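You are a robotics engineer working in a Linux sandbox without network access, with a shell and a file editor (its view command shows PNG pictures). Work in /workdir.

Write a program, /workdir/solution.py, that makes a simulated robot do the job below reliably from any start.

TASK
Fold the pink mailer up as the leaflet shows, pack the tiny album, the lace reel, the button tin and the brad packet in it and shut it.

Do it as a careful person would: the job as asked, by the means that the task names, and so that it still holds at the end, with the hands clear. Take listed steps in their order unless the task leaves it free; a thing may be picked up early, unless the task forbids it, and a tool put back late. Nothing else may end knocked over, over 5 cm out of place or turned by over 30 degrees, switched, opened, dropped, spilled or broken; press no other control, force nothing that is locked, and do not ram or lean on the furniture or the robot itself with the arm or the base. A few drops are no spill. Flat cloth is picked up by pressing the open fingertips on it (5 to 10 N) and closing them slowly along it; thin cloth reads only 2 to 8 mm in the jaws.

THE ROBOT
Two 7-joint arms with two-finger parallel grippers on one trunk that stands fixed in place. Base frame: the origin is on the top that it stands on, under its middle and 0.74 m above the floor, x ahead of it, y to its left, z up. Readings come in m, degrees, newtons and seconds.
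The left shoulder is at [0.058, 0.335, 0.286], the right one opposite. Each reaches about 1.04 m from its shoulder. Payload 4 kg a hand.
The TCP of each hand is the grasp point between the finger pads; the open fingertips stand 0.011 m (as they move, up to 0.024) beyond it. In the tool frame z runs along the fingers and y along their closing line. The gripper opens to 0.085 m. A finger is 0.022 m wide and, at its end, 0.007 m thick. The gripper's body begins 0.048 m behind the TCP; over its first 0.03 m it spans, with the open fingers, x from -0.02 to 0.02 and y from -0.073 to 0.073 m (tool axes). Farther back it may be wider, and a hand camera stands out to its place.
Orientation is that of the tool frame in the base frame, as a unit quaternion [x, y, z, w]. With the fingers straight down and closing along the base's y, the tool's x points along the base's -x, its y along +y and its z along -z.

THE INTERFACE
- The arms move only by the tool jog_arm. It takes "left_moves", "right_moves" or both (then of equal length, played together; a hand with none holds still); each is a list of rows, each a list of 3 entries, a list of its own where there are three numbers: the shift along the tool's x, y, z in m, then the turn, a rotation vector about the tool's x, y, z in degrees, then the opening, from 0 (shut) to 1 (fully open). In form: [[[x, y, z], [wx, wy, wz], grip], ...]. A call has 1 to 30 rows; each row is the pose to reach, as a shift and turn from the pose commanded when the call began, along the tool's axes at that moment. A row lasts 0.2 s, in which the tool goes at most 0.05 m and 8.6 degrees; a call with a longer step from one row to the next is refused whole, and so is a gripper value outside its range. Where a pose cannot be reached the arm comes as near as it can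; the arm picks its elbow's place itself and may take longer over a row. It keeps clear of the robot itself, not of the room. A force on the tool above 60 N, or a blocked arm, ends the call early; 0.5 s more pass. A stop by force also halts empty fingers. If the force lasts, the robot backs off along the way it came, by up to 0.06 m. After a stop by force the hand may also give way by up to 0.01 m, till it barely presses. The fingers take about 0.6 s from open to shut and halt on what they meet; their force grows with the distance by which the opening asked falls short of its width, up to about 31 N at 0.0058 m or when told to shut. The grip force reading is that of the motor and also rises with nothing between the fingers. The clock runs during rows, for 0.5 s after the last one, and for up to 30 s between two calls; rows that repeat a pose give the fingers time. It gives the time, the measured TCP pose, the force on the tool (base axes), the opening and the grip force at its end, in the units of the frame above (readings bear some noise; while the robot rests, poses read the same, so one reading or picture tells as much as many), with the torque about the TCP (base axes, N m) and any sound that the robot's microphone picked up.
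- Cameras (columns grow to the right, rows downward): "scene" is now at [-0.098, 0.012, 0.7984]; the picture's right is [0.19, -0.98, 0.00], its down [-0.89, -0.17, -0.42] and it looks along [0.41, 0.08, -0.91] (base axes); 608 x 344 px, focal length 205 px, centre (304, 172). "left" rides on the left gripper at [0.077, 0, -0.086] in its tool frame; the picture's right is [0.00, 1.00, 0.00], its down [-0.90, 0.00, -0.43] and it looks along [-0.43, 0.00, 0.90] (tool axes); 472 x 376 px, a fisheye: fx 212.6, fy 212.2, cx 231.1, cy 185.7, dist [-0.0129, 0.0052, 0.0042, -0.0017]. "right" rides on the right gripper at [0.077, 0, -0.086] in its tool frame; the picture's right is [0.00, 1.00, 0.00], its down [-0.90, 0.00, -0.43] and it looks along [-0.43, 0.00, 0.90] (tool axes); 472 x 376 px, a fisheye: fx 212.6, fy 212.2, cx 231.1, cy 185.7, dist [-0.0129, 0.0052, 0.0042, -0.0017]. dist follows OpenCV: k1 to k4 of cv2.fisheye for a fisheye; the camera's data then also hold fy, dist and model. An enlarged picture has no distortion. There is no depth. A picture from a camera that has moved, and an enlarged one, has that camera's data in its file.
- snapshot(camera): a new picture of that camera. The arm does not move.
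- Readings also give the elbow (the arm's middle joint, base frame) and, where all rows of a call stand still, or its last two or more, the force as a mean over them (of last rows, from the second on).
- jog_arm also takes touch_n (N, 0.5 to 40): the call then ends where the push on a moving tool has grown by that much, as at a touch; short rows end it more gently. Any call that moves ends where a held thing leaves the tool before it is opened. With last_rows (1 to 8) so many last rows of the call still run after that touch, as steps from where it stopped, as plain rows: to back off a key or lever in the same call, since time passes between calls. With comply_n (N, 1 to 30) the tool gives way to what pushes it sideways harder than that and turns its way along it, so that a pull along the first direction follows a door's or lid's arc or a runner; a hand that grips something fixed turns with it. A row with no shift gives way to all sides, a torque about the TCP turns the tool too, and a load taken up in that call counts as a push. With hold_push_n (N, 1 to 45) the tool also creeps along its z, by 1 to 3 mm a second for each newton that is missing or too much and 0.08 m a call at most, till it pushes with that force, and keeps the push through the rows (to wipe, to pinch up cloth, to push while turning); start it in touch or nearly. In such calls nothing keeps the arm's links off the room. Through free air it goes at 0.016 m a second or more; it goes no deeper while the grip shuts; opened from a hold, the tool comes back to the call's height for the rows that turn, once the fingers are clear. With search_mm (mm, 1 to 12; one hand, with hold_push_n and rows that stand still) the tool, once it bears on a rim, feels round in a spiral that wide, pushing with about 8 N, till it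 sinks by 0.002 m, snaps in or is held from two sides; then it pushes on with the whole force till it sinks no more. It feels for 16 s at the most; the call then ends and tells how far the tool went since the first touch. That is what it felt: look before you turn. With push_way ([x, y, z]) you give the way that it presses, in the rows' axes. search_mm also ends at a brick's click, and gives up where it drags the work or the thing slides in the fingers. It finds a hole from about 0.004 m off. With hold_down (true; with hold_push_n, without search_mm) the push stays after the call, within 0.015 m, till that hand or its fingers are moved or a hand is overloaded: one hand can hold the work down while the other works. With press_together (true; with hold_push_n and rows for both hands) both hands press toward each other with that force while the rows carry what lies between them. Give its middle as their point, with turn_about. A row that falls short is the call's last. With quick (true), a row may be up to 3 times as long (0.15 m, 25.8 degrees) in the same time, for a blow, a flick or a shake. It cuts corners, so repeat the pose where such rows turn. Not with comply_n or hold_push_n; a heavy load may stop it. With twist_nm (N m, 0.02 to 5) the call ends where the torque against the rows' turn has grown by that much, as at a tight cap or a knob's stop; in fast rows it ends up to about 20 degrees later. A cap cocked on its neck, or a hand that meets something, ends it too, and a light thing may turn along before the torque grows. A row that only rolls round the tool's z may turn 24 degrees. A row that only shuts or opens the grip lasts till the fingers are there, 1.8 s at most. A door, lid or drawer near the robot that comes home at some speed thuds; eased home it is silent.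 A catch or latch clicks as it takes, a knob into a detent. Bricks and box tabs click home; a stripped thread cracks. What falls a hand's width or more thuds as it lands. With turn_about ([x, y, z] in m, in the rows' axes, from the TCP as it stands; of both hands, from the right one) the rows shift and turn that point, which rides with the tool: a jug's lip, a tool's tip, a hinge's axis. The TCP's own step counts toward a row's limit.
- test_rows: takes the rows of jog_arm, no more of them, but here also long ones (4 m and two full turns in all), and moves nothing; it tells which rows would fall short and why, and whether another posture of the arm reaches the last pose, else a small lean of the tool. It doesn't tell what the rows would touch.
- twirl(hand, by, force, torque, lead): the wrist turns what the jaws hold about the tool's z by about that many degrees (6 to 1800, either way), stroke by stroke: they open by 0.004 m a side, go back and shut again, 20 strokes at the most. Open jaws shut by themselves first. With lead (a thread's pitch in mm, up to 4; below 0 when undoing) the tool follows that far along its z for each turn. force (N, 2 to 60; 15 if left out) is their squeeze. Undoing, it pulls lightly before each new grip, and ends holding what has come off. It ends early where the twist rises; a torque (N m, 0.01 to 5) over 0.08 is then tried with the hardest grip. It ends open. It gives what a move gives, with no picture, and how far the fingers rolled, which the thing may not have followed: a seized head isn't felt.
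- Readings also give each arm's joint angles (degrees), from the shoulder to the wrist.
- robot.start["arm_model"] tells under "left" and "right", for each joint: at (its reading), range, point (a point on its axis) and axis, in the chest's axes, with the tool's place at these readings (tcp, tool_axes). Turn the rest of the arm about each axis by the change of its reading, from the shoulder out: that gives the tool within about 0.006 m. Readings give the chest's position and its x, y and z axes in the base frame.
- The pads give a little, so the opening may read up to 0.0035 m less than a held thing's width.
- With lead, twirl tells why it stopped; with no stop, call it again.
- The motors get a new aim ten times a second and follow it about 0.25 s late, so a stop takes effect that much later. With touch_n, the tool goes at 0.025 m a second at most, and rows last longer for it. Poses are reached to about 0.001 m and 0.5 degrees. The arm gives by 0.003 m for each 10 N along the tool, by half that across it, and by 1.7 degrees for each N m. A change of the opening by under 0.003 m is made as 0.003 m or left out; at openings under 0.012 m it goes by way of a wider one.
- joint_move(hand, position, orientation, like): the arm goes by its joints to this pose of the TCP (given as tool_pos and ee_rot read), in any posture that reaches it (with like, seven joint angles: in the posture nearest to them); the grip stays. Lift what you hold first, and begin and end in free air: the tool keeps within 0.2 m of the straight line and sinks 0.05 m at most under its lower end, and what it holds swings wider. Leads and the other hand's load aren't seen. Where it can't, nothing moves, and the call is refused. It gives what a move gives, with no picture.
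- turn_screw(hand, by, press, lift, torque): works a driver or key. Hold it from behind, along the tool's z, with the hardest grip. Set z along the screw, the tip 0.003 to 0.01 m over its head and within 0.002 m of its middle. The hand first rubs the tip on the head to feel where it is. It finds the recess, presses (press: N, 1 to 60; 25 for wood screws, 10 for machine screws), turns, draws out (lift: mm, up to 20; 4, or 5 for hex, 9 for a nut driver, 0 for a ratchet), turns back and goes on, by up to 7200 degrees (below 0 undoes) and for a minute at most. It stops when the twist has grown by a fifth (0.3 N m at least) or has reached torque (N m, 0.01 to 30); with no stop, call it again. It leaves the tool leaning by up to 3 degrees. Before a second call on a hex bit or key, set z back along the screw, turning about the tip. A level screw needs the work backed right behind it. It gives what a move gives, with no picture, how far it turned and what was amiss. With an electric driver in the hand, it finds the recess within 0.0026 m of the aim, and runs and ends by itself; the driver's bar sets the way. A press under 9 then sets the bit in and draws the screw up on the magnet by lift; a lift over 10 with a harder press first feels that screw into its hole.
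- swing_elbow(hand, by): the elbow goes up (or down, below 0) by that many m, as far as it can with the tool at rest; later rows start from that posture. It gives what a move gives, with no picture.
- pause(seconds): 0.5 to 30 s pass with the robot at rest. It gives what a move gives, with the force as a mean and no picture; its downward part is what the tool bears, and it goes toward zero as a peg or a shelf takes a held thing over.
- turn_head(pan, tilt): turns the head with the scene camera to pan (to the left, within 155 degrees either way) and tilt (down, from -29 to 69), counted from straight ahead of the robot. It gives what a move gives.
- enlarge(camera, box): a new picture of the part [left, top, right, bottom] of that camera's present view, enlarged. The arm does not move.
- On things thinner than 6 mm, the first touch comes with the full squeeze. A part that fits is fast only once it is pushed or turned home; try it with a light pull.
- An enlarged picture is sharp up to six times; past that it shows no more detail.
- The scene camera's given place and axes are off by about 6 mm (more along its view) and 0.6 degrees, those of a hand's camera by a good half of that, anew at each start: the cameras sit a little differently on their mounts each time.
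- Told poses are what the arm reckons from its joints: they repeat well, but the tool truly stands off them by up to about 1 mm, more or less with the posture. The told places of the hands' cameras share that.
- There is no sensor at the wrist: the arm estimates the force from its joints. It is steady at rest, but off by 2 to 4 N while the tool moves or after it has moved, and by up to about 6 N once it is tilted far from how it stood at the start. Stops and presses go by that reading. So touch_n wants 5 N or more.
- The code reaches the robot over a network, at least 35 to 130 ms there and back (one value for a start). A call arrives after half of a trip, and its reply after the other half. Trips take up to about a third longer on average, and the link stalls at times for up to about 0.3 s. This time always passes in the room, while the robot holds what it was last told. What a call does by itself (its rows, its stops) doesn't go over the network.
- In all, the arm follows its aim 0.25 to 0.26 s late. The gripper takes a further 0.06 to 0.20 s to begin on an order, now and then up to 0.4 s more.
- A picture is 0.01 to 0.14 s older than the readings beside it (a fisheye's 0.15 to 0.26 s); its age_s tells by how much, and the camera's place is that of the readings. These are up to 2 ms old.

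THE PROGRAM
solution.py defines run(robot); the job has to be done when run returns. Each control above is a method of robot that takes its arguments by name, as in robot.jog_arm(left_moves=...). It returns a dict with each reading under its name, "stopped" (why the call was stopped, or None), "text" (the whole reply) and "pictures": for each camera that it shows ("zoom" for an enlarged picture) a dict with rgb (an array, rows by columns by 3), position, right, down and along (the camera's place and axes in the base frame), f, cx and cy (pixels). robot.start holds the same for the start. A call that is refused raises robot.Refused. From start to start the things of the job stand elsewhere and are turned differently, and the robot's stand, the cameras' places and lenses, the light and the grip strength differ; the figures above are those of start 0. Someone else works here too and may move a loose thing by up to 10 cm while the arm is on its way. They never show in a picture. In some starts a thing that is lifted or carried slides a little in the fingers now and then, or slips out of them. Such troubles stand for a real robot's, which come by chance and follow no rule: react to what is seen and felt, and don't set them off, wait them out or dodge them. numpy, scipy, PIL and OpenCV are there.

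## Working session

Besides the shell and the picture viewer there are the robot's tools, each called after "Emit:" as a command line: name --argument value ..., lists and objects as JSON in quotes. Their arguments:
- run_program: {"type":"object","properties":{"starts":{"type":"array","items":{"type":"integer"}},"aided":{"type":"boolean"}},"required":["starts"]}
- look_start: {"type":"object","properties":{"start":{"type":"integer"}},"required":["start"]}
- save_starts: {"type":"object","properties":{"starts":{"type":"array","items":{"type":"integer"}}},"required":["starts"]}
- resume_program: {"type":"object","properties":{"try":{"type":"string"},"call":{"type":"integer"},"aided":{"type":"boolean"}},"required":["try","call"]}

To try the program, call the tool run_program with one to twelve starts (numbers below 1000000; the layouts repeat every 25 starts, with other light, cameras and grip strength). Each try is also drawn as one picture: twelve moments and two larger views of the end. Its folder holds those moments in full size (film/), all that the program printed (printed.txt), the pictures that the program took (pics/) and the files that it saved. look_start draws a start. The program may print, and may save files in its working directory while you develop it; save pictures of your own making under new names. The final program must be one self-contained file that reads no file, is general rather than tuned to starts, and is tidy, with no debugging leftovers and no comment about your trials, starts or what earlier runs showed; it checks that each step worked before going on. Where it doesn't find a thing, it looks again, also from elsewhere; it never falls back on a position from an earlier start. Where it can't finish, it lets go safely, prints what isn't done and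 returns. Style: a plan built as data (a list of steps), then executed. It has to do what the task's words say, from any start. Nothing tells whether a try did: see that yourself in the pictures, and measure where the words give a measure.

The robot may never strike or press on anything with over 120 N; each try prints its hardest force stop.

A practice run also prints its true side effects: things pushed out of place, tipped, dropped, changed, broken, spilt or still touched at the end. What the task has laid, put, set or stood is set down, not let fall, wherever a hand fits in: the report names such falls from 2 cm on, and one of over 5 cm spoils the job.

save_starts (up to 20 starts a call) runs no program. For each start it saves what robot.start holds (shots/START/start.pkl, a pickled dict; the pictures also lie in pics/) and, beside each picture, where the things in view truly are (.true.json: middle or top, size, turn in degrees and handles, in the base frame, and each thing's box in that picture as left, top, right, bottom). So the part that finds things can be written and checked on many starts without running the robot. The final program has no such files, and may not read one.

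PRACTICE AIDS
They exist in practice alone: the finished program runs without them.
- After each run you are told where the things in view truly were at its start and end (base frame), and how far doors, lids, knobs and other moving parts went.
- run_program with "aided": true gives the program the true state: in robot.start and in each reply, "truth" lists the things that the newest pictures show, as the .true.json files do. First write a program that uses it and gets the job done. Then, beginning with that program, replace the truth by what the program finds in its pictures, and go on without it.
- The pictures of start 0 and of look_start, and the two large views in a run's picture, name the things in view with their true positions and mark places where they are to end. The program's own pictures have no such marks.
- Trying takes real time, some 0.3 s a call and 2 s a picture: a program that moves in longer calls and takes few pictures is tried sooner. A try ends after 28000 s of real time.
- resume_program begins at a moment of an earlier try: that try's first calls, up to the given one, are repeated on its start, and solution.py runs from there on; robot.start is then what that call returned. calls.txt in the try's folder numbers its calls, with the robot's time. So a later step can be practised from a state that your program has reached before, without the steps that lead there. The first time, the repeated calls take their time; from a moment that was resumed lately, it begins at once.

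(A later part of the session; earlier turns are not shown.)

```bash
cd /workdir && cat src/g_planner.py
```

```text
# ---------------------------------------------------------------- where to do each step

DRAG_COST = 1.0
HOLDER_HEIGHTS = (90, 45, 12, 0)
PINCHES = [(hand, s, lean) for hand in HANDS for s in SIDES for lean in (0, 22, -22)]


def key_poses(poses, count=7):
    """A few poses whose wrists lie as far apart as can be."""
    wrists, keys = np.array([p.p - p.R[:, 2] * HAND for p in poses]), [0]
    while len(keys) < min(count, len(poses)):
        keys.append(norm(wrists[:, None] - wrists[keys]).min(1).argmax())
    return [poses[i] for i in keys]


def berth(hand, posture, table):
    """A resting posture, turned in as far as tall things ask; straight ahead as long as these aren't known."""
    turned = np.array([np.r_[q[0] + a, q[1:]] for q in (posture, PARKED) for a in range(0, 50, 5)])
    if table is None:
        return turned[np.argmax(turned[:, 0] >= 0)]
    rolled = turned[:, None] + np.outer(np.arange(0, 360, 45), np.eye(7)[6])
    return turned[table.arm_room(arm_balls(hand, rolled)).min(1).clip(max=35).argmax()]


def post_room(points):
    """How far points lie from the trunk and the arms' bases, seen from above."""
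    return np.min([norm(points[..., :2] - post[:2]) for post in (0 * X, *SHOULDER.values())], 0) - 55


def penalty(room):
    return np.where(room < 0, np.inf, np.clip(1 - room / 40, 0, 1) ** 2)


@dataclass
class Choice:
    """A way to do a step, with the hand and postures in which it was rehearsed."""
    room: float
    place: np.ndarray
    way: Way
    hand: str
    track: np.ndarray
    holder: Pose = None
    holder_track: np.ndarray = None

    @property
    def joints(self):
        return self.track[0]

    @property
    def cost(self):
        """What comes on top of the quick estimates if the rehearsal was a close thing."""
        return 3.5 * np.clip(1 - self.room / 20, 0, 1)


@dataclass
class Hold:
    """A hand that bears down on the mailer: its pose in the mailer's frame, and its posture."""
    hand: str
    pose: Pose
    joints: np.ndarray


class Planner:
    """Finds places on the table at which the arms can do the steps, and ways to drag the mailer there."""

    def __init__(self, table, eye, goods, leaflet_home):
        self.table, self.eye, self.goods, self.leaflet_home = table, eye, goods, leaflet_home
        steps = grid(span(70, 430, 20), span(-600, 600, 20), np.arange(0, 360, 10))
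        places = table.out * (table.offset - steps[..., :1]) + np.cross(UP, table.out) * steps[..., 1:2]
        places[..., 2] = wrap(heading(table.out) - 90 + steps[..., 2])
        usable = (places[..., 0] > 100) & (norm(places[..., :2]) < 720)
        index = np.where(usable, np.cumsum(usable).reshape(usable.shape) - 1, -1)
        pairs = [(index[:-1], index[1:]), (index[:, :-1], index[:, 1:]), (index, np.roll(index, 1, 2))]
        links = np.concatenate([np.c_[a.ravel(), b.ravel()] for a, b in pairs])
        self.places, self.links = places[usable], links[(links >= 0).all(1)]

    @staticmethod
    def distance(a, b):
        return norm(np.concatenate([(a - b)[..., :2], 3 * wrap(a - b)[..., 2:]], -1))

    def nearest(self, place):
        return self.distance(self.places, place).argmin()

    def arms_at(self, hand, places, poses):
        """rough_arm, among the tall things, for poses of the mailer's frame at each of its places."""
        tcp, fingers = np.array([p.p for p in poses]), np.array([p.R[:, 2] for p in poses])
        room, balls = rough_arm(hand, carry(places, tcp), carry(places * UP, fingers))
        return np.minimum(room, self.table.headroom(balls).min(-1) - 70), balls

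    def holder_rooms(self, places, way, hand):
        """A quick estimate, for each place and holder, of the room that the other arm has."""
        balls = self.arms_at(hand, places, key_poses(way.poses))[1]
        room, other = self.arms_at(OTHER[hand], places, way.holders)
        return np.minimum(room, norm(balls.reshape(len(places), 1, 4 * balls.shape[1], 1, 3) - other[:, :, None]).min((-1, -2)) - 96)

    def tracks_through(self, hand, poses):
        """An arm's joint angles through these poses from many postures; with each track's least room and its unease."""
        starts, rows = postures_for(hand, poses[0]), rows_through(poses[0], poses)
        tracks = np.concatenate([starts[:, None], follow(hand, starts, rows[1:])], 1)
        strayed = norm(chain(hand, tracks)[0][:, :, 7] - np.array([row.p for row in rows])).max(1) > 3
        tracks = tracks[:, np.unique(np.linspace(0, len(rows) - 1, 24).astype(int))]
        room = np.minimum(self_room(hand, tracks), self.table.arm_room(arm_balls(hand, tracks)) - 12)
        return tracks, np.where(strayed, -99, room.min(1)), posture_unease(tracks).mean(1)

    def hidden(self, places, angles):
        """How much of the mailer the arms' bases and upper arms hide from the head."""
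        rays = (carry(places, outline_cloud(angles)[::4]) - self.eye) * vec(1, 1, 0)
        posts = [(shoulder - self.eye) * vec(1, 1, 0) for shoulder in SHOULDER.values()]
        return sum(((norm(np.cross(unit(rays), post)) < 62) & (rays @ post > post @ post)).mean(-1) for post in posts)

    def sight_room(self, places, angles, good):
        """How far the mailer is from hiding a good from the head."""
        sight = unit(good * vec(1, 1, 0) - self.eye)
        return norm(np.cross(carry(places, cloud(angles)[::5]) - self.eye, sight)).min(-1) - 25

    def lying_room(self, places, angles):
        """How far the mailer is from other things, from the robot and from tipping over the edge."""
        points = outline_cloud(angles)
        low, raised = carry(places, points[points[:, 2] < 40]), carry(places, points[points[:, 2] > 12][::3])
        goods = [GOODS[name].distance(uncarry(spot.place, low[:, ::2])).min(-1)
                 for name, spot in self.goods.items() if not spot.packed]
        return np.min([self.table.room(low).min(-1), self.table.inside(carry(places, cloud(angles).mean(0))),
                       post_room(raised).min(-1, initial=np.inf), *goods], 0)

    def way_room(self, places, way, hand):
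        """A quick estimate of the room that the arms have for a way, at each place."""
        room = np.full(len(places), 60.0)
        if way.on_table:
            room[self.table.inside(carry(places, flat_points(way.on_table))).min(-1) < 4] = -99
        if way.off_table:
            room[self.table.inside(carry(places, flat_points(way.off_table))).max(-1) > -4] = -99
        low = np.concatenate([p.p + HAND_BALLS[:, :3] @ p.R.T for p in way.poses + way.holders])
        low = low[low[:, 2] - np.resize(HAND_BALLS[:, 3], len(low)) < 28]
        live = np.flatnonzero(room > 0)
        if len(low):
            low = low[np.unique(np.round(low[:, :2] / 30), axis=0, return_index=True)[1]]
            room[live] = np.minimum(room[live], 2 * (self.table.room(carry(places[live], low)).min(-1) - 12))
            live = np.flatnonzero(room > 0)
        room[live] = np.minimum(room[live], self.arms_at(hand, places[live], key_poses(way.poses))[0].min(-1))
        if way.holders:
            live = live[room[live] > -10]
            room[live] = np.minimum(room[live], self.holder_rooms(places[live], way, hand).max(-1))
        return room

    def step_cost(self, places, step, options, angles):
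        """What it costs to do a step at each place, given its options (way, hand)."""
        begun = {panel: a + (step.leaves.get(panel, a) - a) / 4 for panel, a in angles.items()}
        room = np.minimum(self.lying_room(places, angles), self.lying_room(places, begun))
        cost = penalty(2 * (room - 4)) + np.clip((320 - norm(places[:, :2])) / 50, 0, 3)
        if "lid" in step.least and self.leaflet_home is not None:
            cost += penalty(easel_room(self.leaflet_home, carry(places, outline_cloud(angles))).min(-1) - 20)
        if step.good:
            good = self.goods[step.good].place
            apart = norm((carry(places, outline_cloud(angles)) - good)[..., :2]).min(-1)
            cost += 3 * penalty(apart / 2.8) + 4 * (apart < GOODS[step.good].width / 2 + 38)
            cost += 3 * penalty(self.sight_room(places, angles, good)).clip(max=1)
        live = np.flatnonzero(np.isfinite(cost))
        cost[live] += penalty(np.max([self.way_room(places[live], *option) for option in options], 0)) if options else 0
        askew = 1 - cos(places[:, 2] + 90 - heading(places - self.eye))
        return cost + 0.1 * askew + 3 * np.maximum(askew - 0.6, 0) + 12 * np.maximum(self.hidden(places, angles) - 0.12, 0)

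    def look_ahead(self, plan, options, angles):
        """For each step and place: the cost of doing it there and all the rest, and of the rest alone."""
        angles, costs = dict(angles), []
        for step in plan:
            costs.append(self.step_cost(self.places, step, options(step, angles), angles) if angles["front wall"] > 80 else 0)
            angles.update(step.leaves)
        table, rest = {}, np.zeros(len(self.places))
        for step, cost in zip(plan[::-1], costs[::-1]):
            table[step.name] = (cost + rest, rest)
            rest = np.minimum(cost + rest, DRAG_COST + np.min(cost + rest))
        return table

    def rehearse(self, place, way, hand, holders=(), beside=None):
        """Runs a stroke on the arm model from many postures, beside each pose of the other hand, and keeps the roomiest."""
        tracks, room, unease = self.tracks_through(hand, [pose.at(place) for pose in way.poses])
        balls = arm_balls(hand, tracks)
        room = np.minimum(room, (self.table.clearance(balls[:, :, -8:]) - 70).min((1, 2)))
        best, other = None, OTHER[hand]
        beside = berth(other, TUCKED, self.table) if beside is None else beside
        for pose in holders or [None]:
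            others, other_room, other_unease = (beside[None, None], np.inf, 0) if pose is None else self.tracks_through(
                other, [pose.at(place).shifted(UP * z) for z in HOLDER_HEIGHTS])
            apart = gaps(balls[:, None], ARM_RADII, arm_balls(other, others[:, -1])[None, :, None], ARM_RADII).min(-1)
            rooms = np.minimum(np.minimum(room[:, None], apart), other_room)
            i, j = np.unravel_index((np.minimum(rooms, 45) - unease[:, None] - other_unease).argmax(), rooms.shape)
            if best is None or rooms[i, j] > best.room + 10 and best.room < 30:
                best = Choice(rooms[i, j], place, way, hand, tracks[i], pose, others[j])
        return best

    def rehearse_move(self, grip, places, hand):
        """Rehearses coming down to a grip, taking the mailer through these places and rising; the poses are in the base frame."""
        over = grip.shifted(UP * 75)
        return self.rehearse(0 * X, Way([Move([over.at(places[0]), *map(grip.at, places), over.at(places[-1])])]), hand)

    def choose(self, place, options, hold=None):
        """The best of the options (way, hand) at this place; keeping the hold that is on counts for one."""
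        def keeps(way, hand):
            return bool(hold) and hold.hand != hand and any(pose is hold.pose for pose in way.holders)

        rooms = [self.way_room(place[None], *option)[0] for option in options]
        order = sorted(range(len(options)), key=lambda i: -rooms[i] - 30 * keeps(*options[i]))
        order = [options[i] for i in order if rooms[i] > -40]
        best = None
        for way, hand in [o for o in order if not o[0].last_resort][:8] + [o for o in order if o[0].last_resort]:
            if way.last_resort and best and best.room > 5 and not best.way.last_resort:
                break
            choice = keeps(way, hand) and self.rehearse(place, way, hand, beside=hold.joints)
            if not choice or choice.room < 22:
                ranks = np.argsort(-np.minimum(self.holder_rooms(place[None], way, hand)[0], 60), kind="stable") if way.holders else []
                anew = self.rehearse(place, way, hand, [way.holders[i] for i in ranks[:4]])
                choice = choice if choice and choice.room > anew.room - 5 else anew
            if best is None or choice.room > best.room + 5:
                best = choice
            if best.room > 20:
                break
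        return best if best and best.room > 0 else None

    def leaflet_carry(self, start, goal):
        """The roomiest rehearsal of lifting the leaflet from one place to another; its poses are in the base frame."""
        def way(grip):
            stops = (start, 90), (start, 0), (start, 90), (goal, 90), (goal, 0), (goal, 90)
            return Way([Move([grip.at(place).shifted(UP * z) for place, z in stops])])

        choices = [self.rehearse(0 * X, way(pinch_leaflet(c)), hand) for hand in HANDS for c in SIDES]
        return max(choices, key=lambda choice: choice.room)

    def leaflet_berth(self, start, mailer):
        """The free place, farthest from the mailer and the table's edge, to which the leaflet can be carried; or None."""
        places = grid(span(200, 700, 20), span(-600, 600, 20), np.arange(-180, 180, 10)).reshape(-1, 3)
        places = places[np.max([self.arms_at(hand, places, [pinch_leaflet(1)])[0][:, 0] for hand in HANDS], 0) > 30]
        feet = carry(places, EASEL_FOOT)
        free = np.minimum(self.table.room(feet), self.table.headroom(feet)).min(-1) > 15
        apart = np.minimum(norm((feet - mailer)[..., :2]), self.table.inside(feet)).min(-1)
        for i in sorted(np.flatnonzero(free & (apart > 300)), key=lambda i: -apart[i]):
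            swept = carry(self.between(start, places[i], 20)[1:], EASEL_FOOT)
            if min(self.table.headroom(swept).min(), post_room(swept).min()) > 10 and self.leaflet_carry(start, places[i]).room > 15:
                return places[i]
        return None

    def slide(self, place, angles, step, options):
        """For a mailer that is still flat: the rehearsal of sliding it to a place nearby where the step can be done, or None."""
        near = self.places[self.distance(self.places, place) < 150]
        for goal in near[np.argsort(self.step_cost(near, step, options, angles) + self.distance(near, place) / 100)[:12]]:
            choice, places = self.choose(goal, options), self.between(place, goal, 10)
            if choice and choice.room > 12 and self.lying_room(places, angles).min() > 8:
                slides = [self.rehearse_move(press_floor(c), places, hand) for hand in HANDS for c in SIDES]
                if max(slide.room for slide in slides) > 5:
                    return max(slides, key=lambda slide: slide.room)
        return None

    def pinch_room(self, places, pinch):
        hand, s, lean = pinch
        pose = pinch_front_wall(s, lean, 0)
        room, balls = self.arms_at(hand, places, [pose, pose.shifted(UP * 80)])
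        twist = wrap(places[:, 2] + heading(s * X) - heading(balls[:, 0, 1] - SHOULDER[hand]))
        return np.minimum(room.min(-1), 3 * (158 - abs(twist)))

    def route(self, place, angles, goal_cost, options, limit):
        """The first drag (pinch, places, rehearsal) of the cheapest way to where one of the options can be done.

        Returns None if that, with the goal's own cost, isn't under the limit.
        """
        pinches = list(PINCHES)
        while pinches and (leg := self.first_leg(place, angles, goal_cost, options, limit, pinches)):
            (hand, s, lean), path = leg
            places = np.concatenate([path[:1]] + [self.between(a, b, 20)[1:] for a, b in zip(path, path[1:])])
            choice = self.rehearse_move(pinch_front_wall(s, lean, 0), places, hand)
            if choice.room > 3:
                return (s, lean), places[1:], choice
            pinches.remove(leg[0])
        return None

    def first_leg(self, place, angles, goal_cost, options, limit, pinches):
        def toll(places):
            return 1 + (np.maximum(28 - self.lying_room(places, angles), 0) / 5) ** 2

        n, (a, b), here = len(self.places), self.links.T, self.nearest(place)
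        tolls = toll(self.places)
        edges = []
        for layer, pinch in enumerate(pinches, 1):
            room = self.pinch_room(self.places, pinch)
            room[here] = min(self.pinch_room(place[None], pinch)[0], room[here] + 20)
            price = tolls + 4 * penalty(room) + (pinch[2] != 0) / 4
            cost = self.distance(self.places[a], self.places[b]) * (price[a] + price[b]) / 3000
            ok, stops = np.isfinite(cost), np.flatnonzero((room > 0) & ((tolls < 8) | (np.arange(n) == here)))
            edges += [np.c_[a[ok] + layer * n, b[ok] + layer * n, cost[ok]],
                      np.c_[stops, stops + layer * n, DRAG_COST / 2 + penalty(room[stops]) / 4]]
        edges = np.concatenate(edges)
        graph = sparse.csr_matrix((edges[:, 2], edges[:, :2].T.astype(int)), shape=(n * (len(pinches) + 1),) * 2)
        spent, came_from = dijkstra(graph, directed=False, indices=here, return_predecessors=True)
        total, nodes = spent[:n] + goal_cost, []
        total[self.distance(self.places, place) < 15] = np.inf
        for _ in range(20):
            goal = total.argmin()
            if total[goal] >= limit:
                break
            choice = self.choose(self.places[goal], options)
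            if choice and total[goal] + choice.cost < limit:
                limit, nodes = total[goal] + choice.cost, [goal]
            total[self.distance(self.places, self.places[goal]) < 35] = np.inf
        if not nodes:
            return None
        while nodes[0] != here:
            nodes.insert(0, came_from[nodes[0]])
        if len(nodes) == 1:
            return max(pinches, key=lambda pinch: self.pinch_room(place[None], pinch)[0]), [place, self.places[here]]
        leg = list(itertools.takewhile(lambda node: node >= n, nodes[1:]))
        pinch = pinches[leg[0] // n - 1]
        return pinch, self.straighten([place] + [self.places[node % n] for node in leg[len(leg) > 1:]],
                                      lambda places: toll(places) + 4 * penalty(self.pinch_room(places, pinch)))

    def between(self, a, b, step):
        return a + np.r_[(b - a)[:2], wrap(b - a)[2]] * span(0, 1, step / max(self.distance(a, b), step))[:, None]

    def straighten(self, path, price):
        def cost(a, b):
            return self.distance(a, b) * price(self.between(a, b, 8)).mean()

        spent = np.r_[0, np.cumsum([min(cost(a, b), 1e5) for a, b in zip(path, path[1:])])]
        kept = [0]
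        while kept[-1] < len(path) - 1:
            i = kept[-1]
            kept.append(next(j for j in range(len(path) - 1, i, -1) if j == i + 1 or cost(path[i], path[j]) <= spent[j] - spent[i]))
        return [path[i] for i in kept]
```

```bash
cd /workdir && cat src/i_job.py
```

```text
# ---------------------------------------------------------------- the job

MAX_TRIES = 5


class Hitch(Exception):
    """A step was broken off and may be tried again."""


class Job:
    def __init__(self, robot):
        self.hands = Hands(robot)
        self.eyes = Eyes(self.hands)
        self.angles, self.goods, self.costs, self.played = dict(FLAT), {}, {}, {}
        self.passed, self.lifted, self.missed_holds = set(), set(), 0
        self.place = self.table = self.planner = self.holding = self.carrying = self.leaflet_home = None
        self.first, self.plan = -1, make_plan(-1)

    # ---- the course of the job

    def find_blank(self):
        """The flat mailer's rough place, or None; the head looks in several ways."""
        for posture, pan in ((PARKED, -8), (TUCKED, -30), (TUCKED, 20), (TUCKED, -8)):
            self.stand_back(posture)
            self.hands.call("turn_head", pan=pan, tilt=62)
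            if (place := self.eyes.find_blank()) is not None:
                return place
        return None

    def map_table(self, place):
        set_aside = self.table.leaflet if self.leaflet_home is not None else None
        self.table = Table(self.eyes.snap("scene"), place, self.hands.bumps, set_aside)
        self.planner = Planner(self.table, self.eyes.overview.eye, self.goods, self.leaflet_home)

    def survey(self):
        """Finds the mailer, sets the cameras right by it, maps the table and plans where to work."""
        self.place = self.find_blank()
        if self.place is None and self.set_leaflet_aside():
            self.place = self.find_blank()
        if self.place is None:
            raise GiveUp("the flat mailer is not to be seen lying clear")
        self.map_table(self.place)
        self.place = self.eyes.calibrate(self.place, self.view_from)
        self.map_table(self.place)
        for name in PLAINEST_FIRST:
            self.locate(name)
        middle = np.mean([spot.place for spot in self.goods.values()], 0) - self.place
        self.first = 1 if np.cross(self.table.out, UP) @ middle > 0 else -1
        self.plan = make_plan(self.first)
        self.look_ahead()

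    def look_ahead(self):
        self.costs.update(self.planner.look_ahead([s for s in self.plan if not self.done(s)], self.options, self.angles))

    def done(self, step):
        if step.good:
            return step.good in self.goods and self.goods[step.good].packed
        if step.needed and step.name not in self.played:
            return False
        if all(self.angles[panel] >= least - step.slack * (step.name in self.passed) for panel, least in step.least.items()):
            self.passed.add(step.name)
            return True
        return False

    def work(self):
        """Does the first step that isn't done, until there is none. A good that others hem in waits for them."""
        tries = dict.fromkeys((step.name for step in self.plan), 0)
        while step := next((s for s in self.plan if not self.done(s) and (s.needed or tries[s.name] < 1)), None):
            if step.good:
                step = next((s for s in self.plan if s.good and not self.done(s) and self.options(s, self.angles)), step)
            tries[step.name] += 1
            if tries[step.name] > MAX_TRIES:
                raise GiveUp(f"could not {step.name}")
            try:
                choice = self.settle(step)
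                if step.good:
                    self.pack(step)
                else:
                    self.fold(step, choice)
            except Hitch as hitch:
                print(f"{step.name}: {hitch}")
                self.let_go()
                self.look()

    def stand_back(self, posture=PARKED):
        """Lets go and parks both arms; one that reaches across goes first."""
        self.let_go()
        for hand in sorted(HANDS, key=lambda hand: self.hands.aim[hand].p[1] * SHOULDER[hand][1]):
            self.park(hand, posture)

    # ---- getting about

    def scenery(self):
        """A function that tells how far points are from all that is known to be there."""
        if self.table is None:
            return lambda points: np.inf
        goods = [spot.place * vec(1, 1, 0) + 25 * UP for spot in self.goods.values()]
        tree = cKDTree([*carry(0 * X if self.place is None else self.place, cloud(self.angles)), *goods])
        return lambda points: np.minimum(tree.query(points)[0], self.table.headroom(points) - 8)

    def make_way(self, hand, postures):
        """Parks or tucks the other arm if it is near these postures, unless it holds the mailer."""
        def apart(joints):
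            return gaps(arm_balls(hand, np.array(postures)), ARM_RADII, arm_balls(other, joints), ARM_RADII).min()

        other = OTHER[hand]
        if not (self.holding and self.holding.hand == other) and apart(self.hands.joints(other)) < 40:
            parked, tucked = (apart(berth(other, posture, self.table)) for posture in (PARKED, TUCKED))
            self.park(other, PARKED if parked > min(50, tucked) else TUCKED)

    def fly(self, hand, pose, joints, later=()):
        """Brings a hand to a pose in free air; the other one makes way for the flight and for the later postures."""
        self.make_way(hand, [*np.linspace(self.hands.joints(hand), joints, 8)[1:], *later])
        if not self.hands.fly(hand, pose, joints, self.scenery()):
            raise Hitch(f"the {hand} hand did not get there")
        if not self.carrying and abs(pose.gap - self.hands.aim[hand].gap) > 1:
            self.hands.grip(hand, pose.gap)

    def park(self, hand, posture=PARKED):
        joints = np.r_[berth(hand, posture, self.table)[:6], np.clip(self.hands.joints(hand)[6], -150, 150)]
        if abs(self.hands.joints(hand) - joints).max() > 8:
            places, _, R = chain(hand, joints)
            self.hands.fly(hand, Pose(places[7], R, 0), joints, self.scenery())

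    def view_from(self, hand, pose):
        """Brings a hand's camera to a pose and tells whether it could; parks the hand if there is none."""
        if pose is None:
            return self.park(hand)
        postures = postures_for(hand, pose)
        rooms = np.minimum(self_room(hand, postures), self.table.arm_room(arm_balls(hand, postures)) - 25).clip(max=40)
        best = (rooms - posture_unease(postures)).argmax()
        return rooms[best] > 10 and self.hands.fly(hand, pose, postures[best], self.scenery())

    def play(self, hand, moves):
        """Plays a stroke at the mailer's place. If it is stopped, the hand goes back the way it came."""
        trail = []
        for move in moves:
            path = [pose.at(self.place) for pose in move.poses]
            trail += path
            why = self.hands.bear_down(hand, path, move.press) if move.press else self.hands.go(hand, path, move.step)
            if why:
                reached = min(range(len(trail) - len(path), len(trail)), key=lambda i: norm(trail[i].p - self.hands.aim[hand].p))
                self.hands.go(hand, trail[:max(reached, 1)][::-1], 25)
                raise Hitch(why)
            if move.dwell:
                self.hands.call("pause", seconds=move.dwell)

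    # ---- looking

    def look(self, step=None):
        """Finds the mailer anew and measures what a step has folded; returns how far it has moved."""
        before, watched = self.place, list(step.leaves) if step else []
        for hand in HANDS:
            if step and not (self.holding and self.holding.hand == hand) and self.eyes.hides(hand, self.place, self.angles, watched):
                self.park(hand)
        seen = self.eyes.track(self.place, self.angles, step)
        if seen is None:
            self.stand_back(TUCKED)
            seen = self.eyes.track(self.place, self.angles, step)
        if seen is None:
            raise GiveUp("the mailer is not to be seen as it should be")
        self.place, self.angles = seen
        if step and "lid" in step.least and self.angles["lid"] > 20 and self.holding:
            self.angles["lid"] = self.eyes.lid_from_side(self.holding.hand, *seen)
        return Planner.distance(before, self.place)

    def locate(self, name):
        """Finds a good anew: where it was; then anywhere, with the arms out of the way; then with the hands' cameras."""
        def cameras():
            if not known:
                yield "scene"
            for posture in (TUCKED, SWUNG_IN) if in_sight else ():
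                self.stand_back(posture)
                yield "scene"
            middle = known.place if known else np.mean([spot.place for spot in self.goods.values()] or [self.place], 0)
            self.stand_back()
            for hand in sorted(HANDS, key=lambda hand: norm((middle - SHOULDER[hand])[:2])):
                yield from (hand for pose in lookouts(hand, middle, 580, 310) if self.view_from(hand, pose))
                self.park(hand)

        known, mailer = self.goods.get(name), (self.place, self.angles)
        in_sight = not known or known.packed or self.planner.sight_room(*mailer, known.place) > 0
        spot = known and in_sight and self.eyes.check_good(name, known, self.table, mailer, "scene")
        searches = (self.eyes.find_good(name, self.goods, self.table, mailer, camera, name in self.lifted) for camera in cameras())
        spot = spot or next(filter(None, searches), None)
        if spot:
            self.goods[name] = spot
            if known and not spot.packed and norm((spot.place - known.place)[:2]) > 20:
                self.look_ahead()
        elif not (known and known.packed):
            raise GiveUp(f"the {name} is not to be seen")

    # ---- holding and dragging

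    def let_go(self):
        if self.carrying:
            self.set_down(*self.carrying)
        if self.holding:
            hand, self.holding = self.holding.hand, None
            self.hands.resync(hand)
            path = [self.hands.aim[hand].shifted(UP * z) for z in (12, 50, 105)]
            self.make_way(hand, follow(hand, self.hands.joints(hand)[None], path)[0])
            self.hands.go(hand, path)

    def hold(self, choice):
        """Has the other hand hold the mailer down. After sliding off a wall's edge, it reaches a little farther in."""
        hand = OTHER[choice.hand]
        self.let_go()
        self.fly(hand, choice.holder.at(self.place).shifted(UP * HOLDER_HEIGHTS[0]), choice.holder_track[0], choice.holder_track)
        if self.look() > 25:
            raise Hitch("the mailer has been moved")
        low = choice.holder.at(self.place)
        low = low.shifted(low.R[:, 2] * vec(2.2, 2.2, 0) * min(self.missed_holds, 2))
        self.holding = Hold(hand, choice.holder, choice.holder_track[-1])
        if self.hands.go(hand, [low.shifted(UP * z) for z in HOLDER_HEIGHTS]) is None:
            self.hands.bear_down(hand, [low] * 4, 25 if low.gap else 33, stay=True)
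        self.missed_holds = self.missed_holds + 1 if self.hands.load(hand) < 15 else 0
        if self.missed_holds or self.look() > 12 or not self.holding:
            self.let_go()
            raise Hitch("the hold on the mailer did not take")

    def options(self, step, angles):
        return [(way, hand) for way in step.ways for hand in HANDS
                if way.suits(angles) and (not step.good or self.pickups(step.good, way, hand))]

    def settle(self, step):
        """Drags the mailer until it lies where the step can be done; returns how to do it."""
        options, (total, rest) = self.options(step, self.angles), self.costs[step.name]
        for drags in range(5):
            choice, here = self.planner.choose(self.place, options, self.holding), np.inf
            if choice:
                estimate = self.planner.step_cost(self.place[None], step, options, self.angles)[0]
                here = choice.cost + min(estimate + rest[self.planner.nearest(self.place)], total.min() + 6)
            if here < total.min() + DRAG_COST + 0.4 or drags > (2 if choice else 3):
                break
            if self.angles["front wall"] >= 70 and (route := self.planner.route(self.place, self.angles, total, options, here - 0.3)):
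                self.drag(*route)
            elif (self.angles["front wall"] < 70 and not (choice and choice.room > 6)
                  and (slide := self.planner.slide(self.place, self.angles, step, options))):
                self.slide(slide)
            else:
                break
        if choice is None:
            raise GiveUp(f"no place was found from which to {step.name}")
        return choice

    def drag(self, pinch, places, choice):
        """Pinches the front wall and slides the mailer through these places."""
        hand = choice.hand
        grip, wide, over = (pinch_front_wall(*pinch, gap).shifted(UP * z) for gap, z in ((0, 1), (42, 0), (42, 75)))
        self.let_go()
        if abs(self.hands.joints(OTHER[hand]) - berth(OTHER[hand], TUCKED, self.table))[:6].max() > 8:
            self.park(OTHER[hand])
        self.fly(hand, over.at(self.place), choice.joints, choice.track)
        if self.look() > 25:
            raise Hitch("the mailer has been moved")
        self.play(hand, [Move([over, wide] + [grip] * 5)])
        why = "the front wall is not in the fingers"
        if 1 < self.hands.width(hand) < 8:
            why = self.hands.go(hand, [grip.at(place) for place in places], 22)
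        end = self.hands.aim[hand]
        self.hands.go(hand, [end.opened(36)] * 4 + [end.opened(36).shifted(UP * 75)])
        yaw = heading(end.R[:, 1]) - heading(grip.R[:, 1])
        self.place = (end.p - carry(UP * yaw, grip.p)) * vec(1, 1, 0) + UP * yaw
        self.look()
        if why:
            raise Hitch(why)

    def slide(self, choice):
        """Presses on the mailer's floor and slides it along the table."""
        hand, (over, *path, end) = choice.hand, choice.way.poses
        self.stand_back(TUCKED)
        self.fly(hand, over, choice.joints, choice.track)
        if self.look() > 25:
            raise Hitch("the mailer has been moved")
        self.hands.go(hand, [path[0].shifted(UP * 12), path[0]])
        self.hands.bear_down(hand, path[:1] * 4 + path, 12)
        self.hands.go(hand, [end])
        self.park(hand)
        self.look()

    # ---- the leaflet

    def set_leaflet_aside(self):
        """Lifts the leaflet away if it stands on the mailer or hides it; tells whether it did."""
        mailer = search_mailer(self.eyes.snap("scene"), FLAT)
        self.map_table(mailer)
        home = self.table.leaflet
        if home is None or norm((home - mailer)[:2]) > 450:
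            return False
        with self.table.without_leaflet():
            aside = self.planner.leaflet_berth(home, mailer)
        if aside is not None:
            self.carry_leaflet(aside)
            self.leaflet_home = home
        return aside is not None

    def put_leaflet_back(self):
        if self.leaflet_home is None:
            return
        points = cloud(self.angles)
        if self.place is not None and easel_room(self.leaflet_home, carry(self.place, points[points[:, 2] > 8])).min(initial=99) < 10:
            raise GiveUp("the mailer lies where the leaflet stood")
        self.carry_leaflet(self.leaflet_home)
        self.leaflet_home = None

    def carry_leaflet(self, goal):
        start = self.table.leaflet
        with self.table.without_leaflet():
            choice = self.planner.leaflet_carry(start, goal)
        hand, (over, down, _, above, there, _) = choice.hand, choice.way.poses
        self.stand_back(TUCKED)
        self.fly(hand, over, choice.joints, choice.track)
        for _ in range(MAX_TRIES):
            if not self.hands.go(hand, [down], 12, touch_n=8):
                self.hands.grip(hand, 0)
                self.hands.go(hand, [over.opened(0)], 12)
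            if 0.3 < self.hands.width(hand) < 8:
                break
            self.hands.go(hand, [over])
        else:
            raise GiveUp("the leaflet could not be lifted")
        self.hands.go(hand, [above.opened(0)], 15)
        self.set_down(hand, above, there)
        self.table.leaflet = goal

    # ---- the steps

    def fold(self, step, choice):
        tried = self.played.get(step.name, [])
        if tried:
            others = [(way, hand) for way, hand in self.options(step, self.angles)
                      if (id(way), hand) not in tried and not way.last_resort]
            other = self.planner.choose(self.place, others)
            choice = other if other and other.room > 8 else choice
        if choice.holder:
            self.hold(choice)
        choice = self.planner.rehearse(self.place, choice.way, choice.hand, beside=self.hands.joints(OTHER[choice.hand]))
        self.fly(choice.hand, choice.way.poses[0].at(self.place), choice.joints)
        if self.holding and self.hands.load(self.holding.hand) < 15:
            raise Hitch("the hold on the mailer is lost")
        self.played[step.name] = tried + [(id(choice.way), choice.hand)]
        try:
            self.play(choice.hand, choice.way.moves)
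        finally:
            self.look(step)

    def pickups(self, name, way, hand):
        """The grips on a good, where it lies, that suit this way of setting it in; the roomiest first."""
        good, spot = GOODS[name], self.goods[name]
        camera, lean = way.grip
        grip = set_in((0, 0), camera * Y, lean, min(good.width + 16, FULL_GAP)).shifted(UP * (spot.floor - CARD))
        places = spot.place + UP * np.arange(0, 360, 15 if good.round else 180)[:, None]
        room = self.planner.arms_at(hand, places, [grip, grip.shifted(UP * CARRY_HEIGHT)])[0].min(-1)
        fingers = carry(places, grid([-grip.gap / 2 - 5, grip.gap / 2 + 5], [-9, 9], [0]).reshape(-1, 3))
        for other in (g for g in self.goods if g != name):
            room = np.minimum(room, 4 * GOODS[other].distance(uncarry(self.goods[other].place, fingers)).min(-1))
        return [(room[i], places[i], grip) for i in np.argsort(-room) if room[i] > 0]

    def pack(self, step):
        name, good = step.good, GOODS[step.good]
        self.let_go()
        self.locate(name)
        if self.done(step) or not self.options(step, self.angles):
            return
        self.settle(step)
        setting, picking = self.choose_grips(step)
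        hand, (gate, above, slot) = setting.hand, setting.way.poses
        self.pick_up(name, picking)
        try:
            self.fly(hand, gate.at(self.place), setting.joints, setting.track)
            self.look()
            self.hands.go(hand, [gate.opened(0).at(self.place)], 25)
            if self.carrying and self.hands.width(hand) > good.width - 8:
                self.set_down(hand, above.at(self.place), slot.at(self.place))
                self.hands.go(hand, [gate.at(self.place)])
                self.goods[name] = Spot(carry(self.place, vec(*good.slot, 0)) + UP * self.place[2], CARD, True, self.goods[name].face)
        finally:
            if self.hands.width(hand) < good.width - 8:
                self.carrying = None
            self.let_go()
        self.park(hand)
        self.look()
        self.locate(name)

    def pick_up(self, name, picking):
        """Goes over a good, makes sure that it is still there, and lifts it."""
        good, hand, (over, down) = GOODS[name], picking.hand, picking.way.poses
        self.fly(hand, over.at(picking.place), picking.joints, picking.track)
        before, spot = self.goods[name], None
        for camera in (hand, "scene"):
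            spot = spot or self.eyes.check_good(name, before, self.table, (self.place, self.angles), camera)
        moved = spot and np.r_[(spot.place - before.place)[:2], wrap(2 * (spot.place - before.place)[2]) / 2 * (not good.round)]
        if spot is None or Planner.distance(moved, 0 * X) > 15:
            self.park(hand)
            raise Hitch(f"the {name} has been moved")
        over, down = (pose.at(picking.place + moved) for pose in (over, down))
        self.hands.go(hand, [over, down.shifted(UP * 30)])
        self.hands.go(hand, [down], 12, touch_n=12)
        self.hands.grip(hand, 0)
        self.carrying = (hand, over, down)
        self.lifted.add(name)
        if abs(self.hands.width(hand) - good.width + 1.5) < 5:
            self.hands.go(hand, [over.opened(0)], 25)
        if abs(self.hands.width(hand) - good.width + 1.5) > 5:
            self.carrying = None
            self.hands.grip(hand, down.gap)
            self.hands.go(hand, [over])
            self.park(hand)
            raise Hitch(f"the {name} is not in the fingers")

    def set_down(self, hand, over, down):
        """Lowers what a hand carries till it touches, opens to the gap of these poses and rises again."""
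        self.carrying = None
        self.hands.go(hand, [over.opened(0), down.opened(0).shifted(UP * 34)], 25)
        self.hands.go(hand, [down.opened(0).shifted(UP * -3)], 8, touch_n=8)
        self.hands.grip(hand, down.gap)
        self.hands.go(hand, [over], 30)

    def choose_grips(self, step):
        """How to set a good in and how to pick it up for that."""
        best, mailer = (-np.inf,), cKDTree(carry(self.place, cloud(self.angles)))
        for way, hand in self.options(step, self.angles):
            setting = self.planner.rehearse(self.place, way, hand)
            for room, place, grip in self.pickups(step.good, way, hand)[:24:2 if GOODS[step.good].round else 1]:
                picking = self.planner.rehearse(place, Way([Move([grip.shifted(UP * CARRY_HEIGHT), grip])]), hand)
                fingers = carry(place, grip.p + np.outer([-1, 1], grip.R[:, 1] * (grip.gap / 2 + 8)))
                clear = min((mailer.query(arm_balls(hand, picking.track))[0] - ARM_RADII).min(), mailer.query(fingers)[0].min() - 16)
                score = min(setting.room, picking.room, room, 2 * clear, 30) - abs(setting.joints - picking.joints).max() / 15
                best = max(best, (score, setting, picking), key=lambda found: found[0])
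        if len(best) == 1:
            raise Hitch(f"the {step.good} is out of reach from here")
        return best[1:]


def run(robot):
    job = Job(robot)
    for stages in ((job.survey, job.work), (job.put_leaflet_back,), (job.stand_back,)):
        try:
            for stage in stages:
                stage()
        except (GiveUp, Hitch, robot.Refused) as trouble:
            print(f"Stopped: {trouble}.")
    left = [step.name for step in job.plan if step.needed and not job.done(step)]
    left += ["put the leaflet back"] * (job.leaflet_home is not None)
    print("Not done: " + "; ".join(left) if left else "The mailer is folded, packed and shut.")
```

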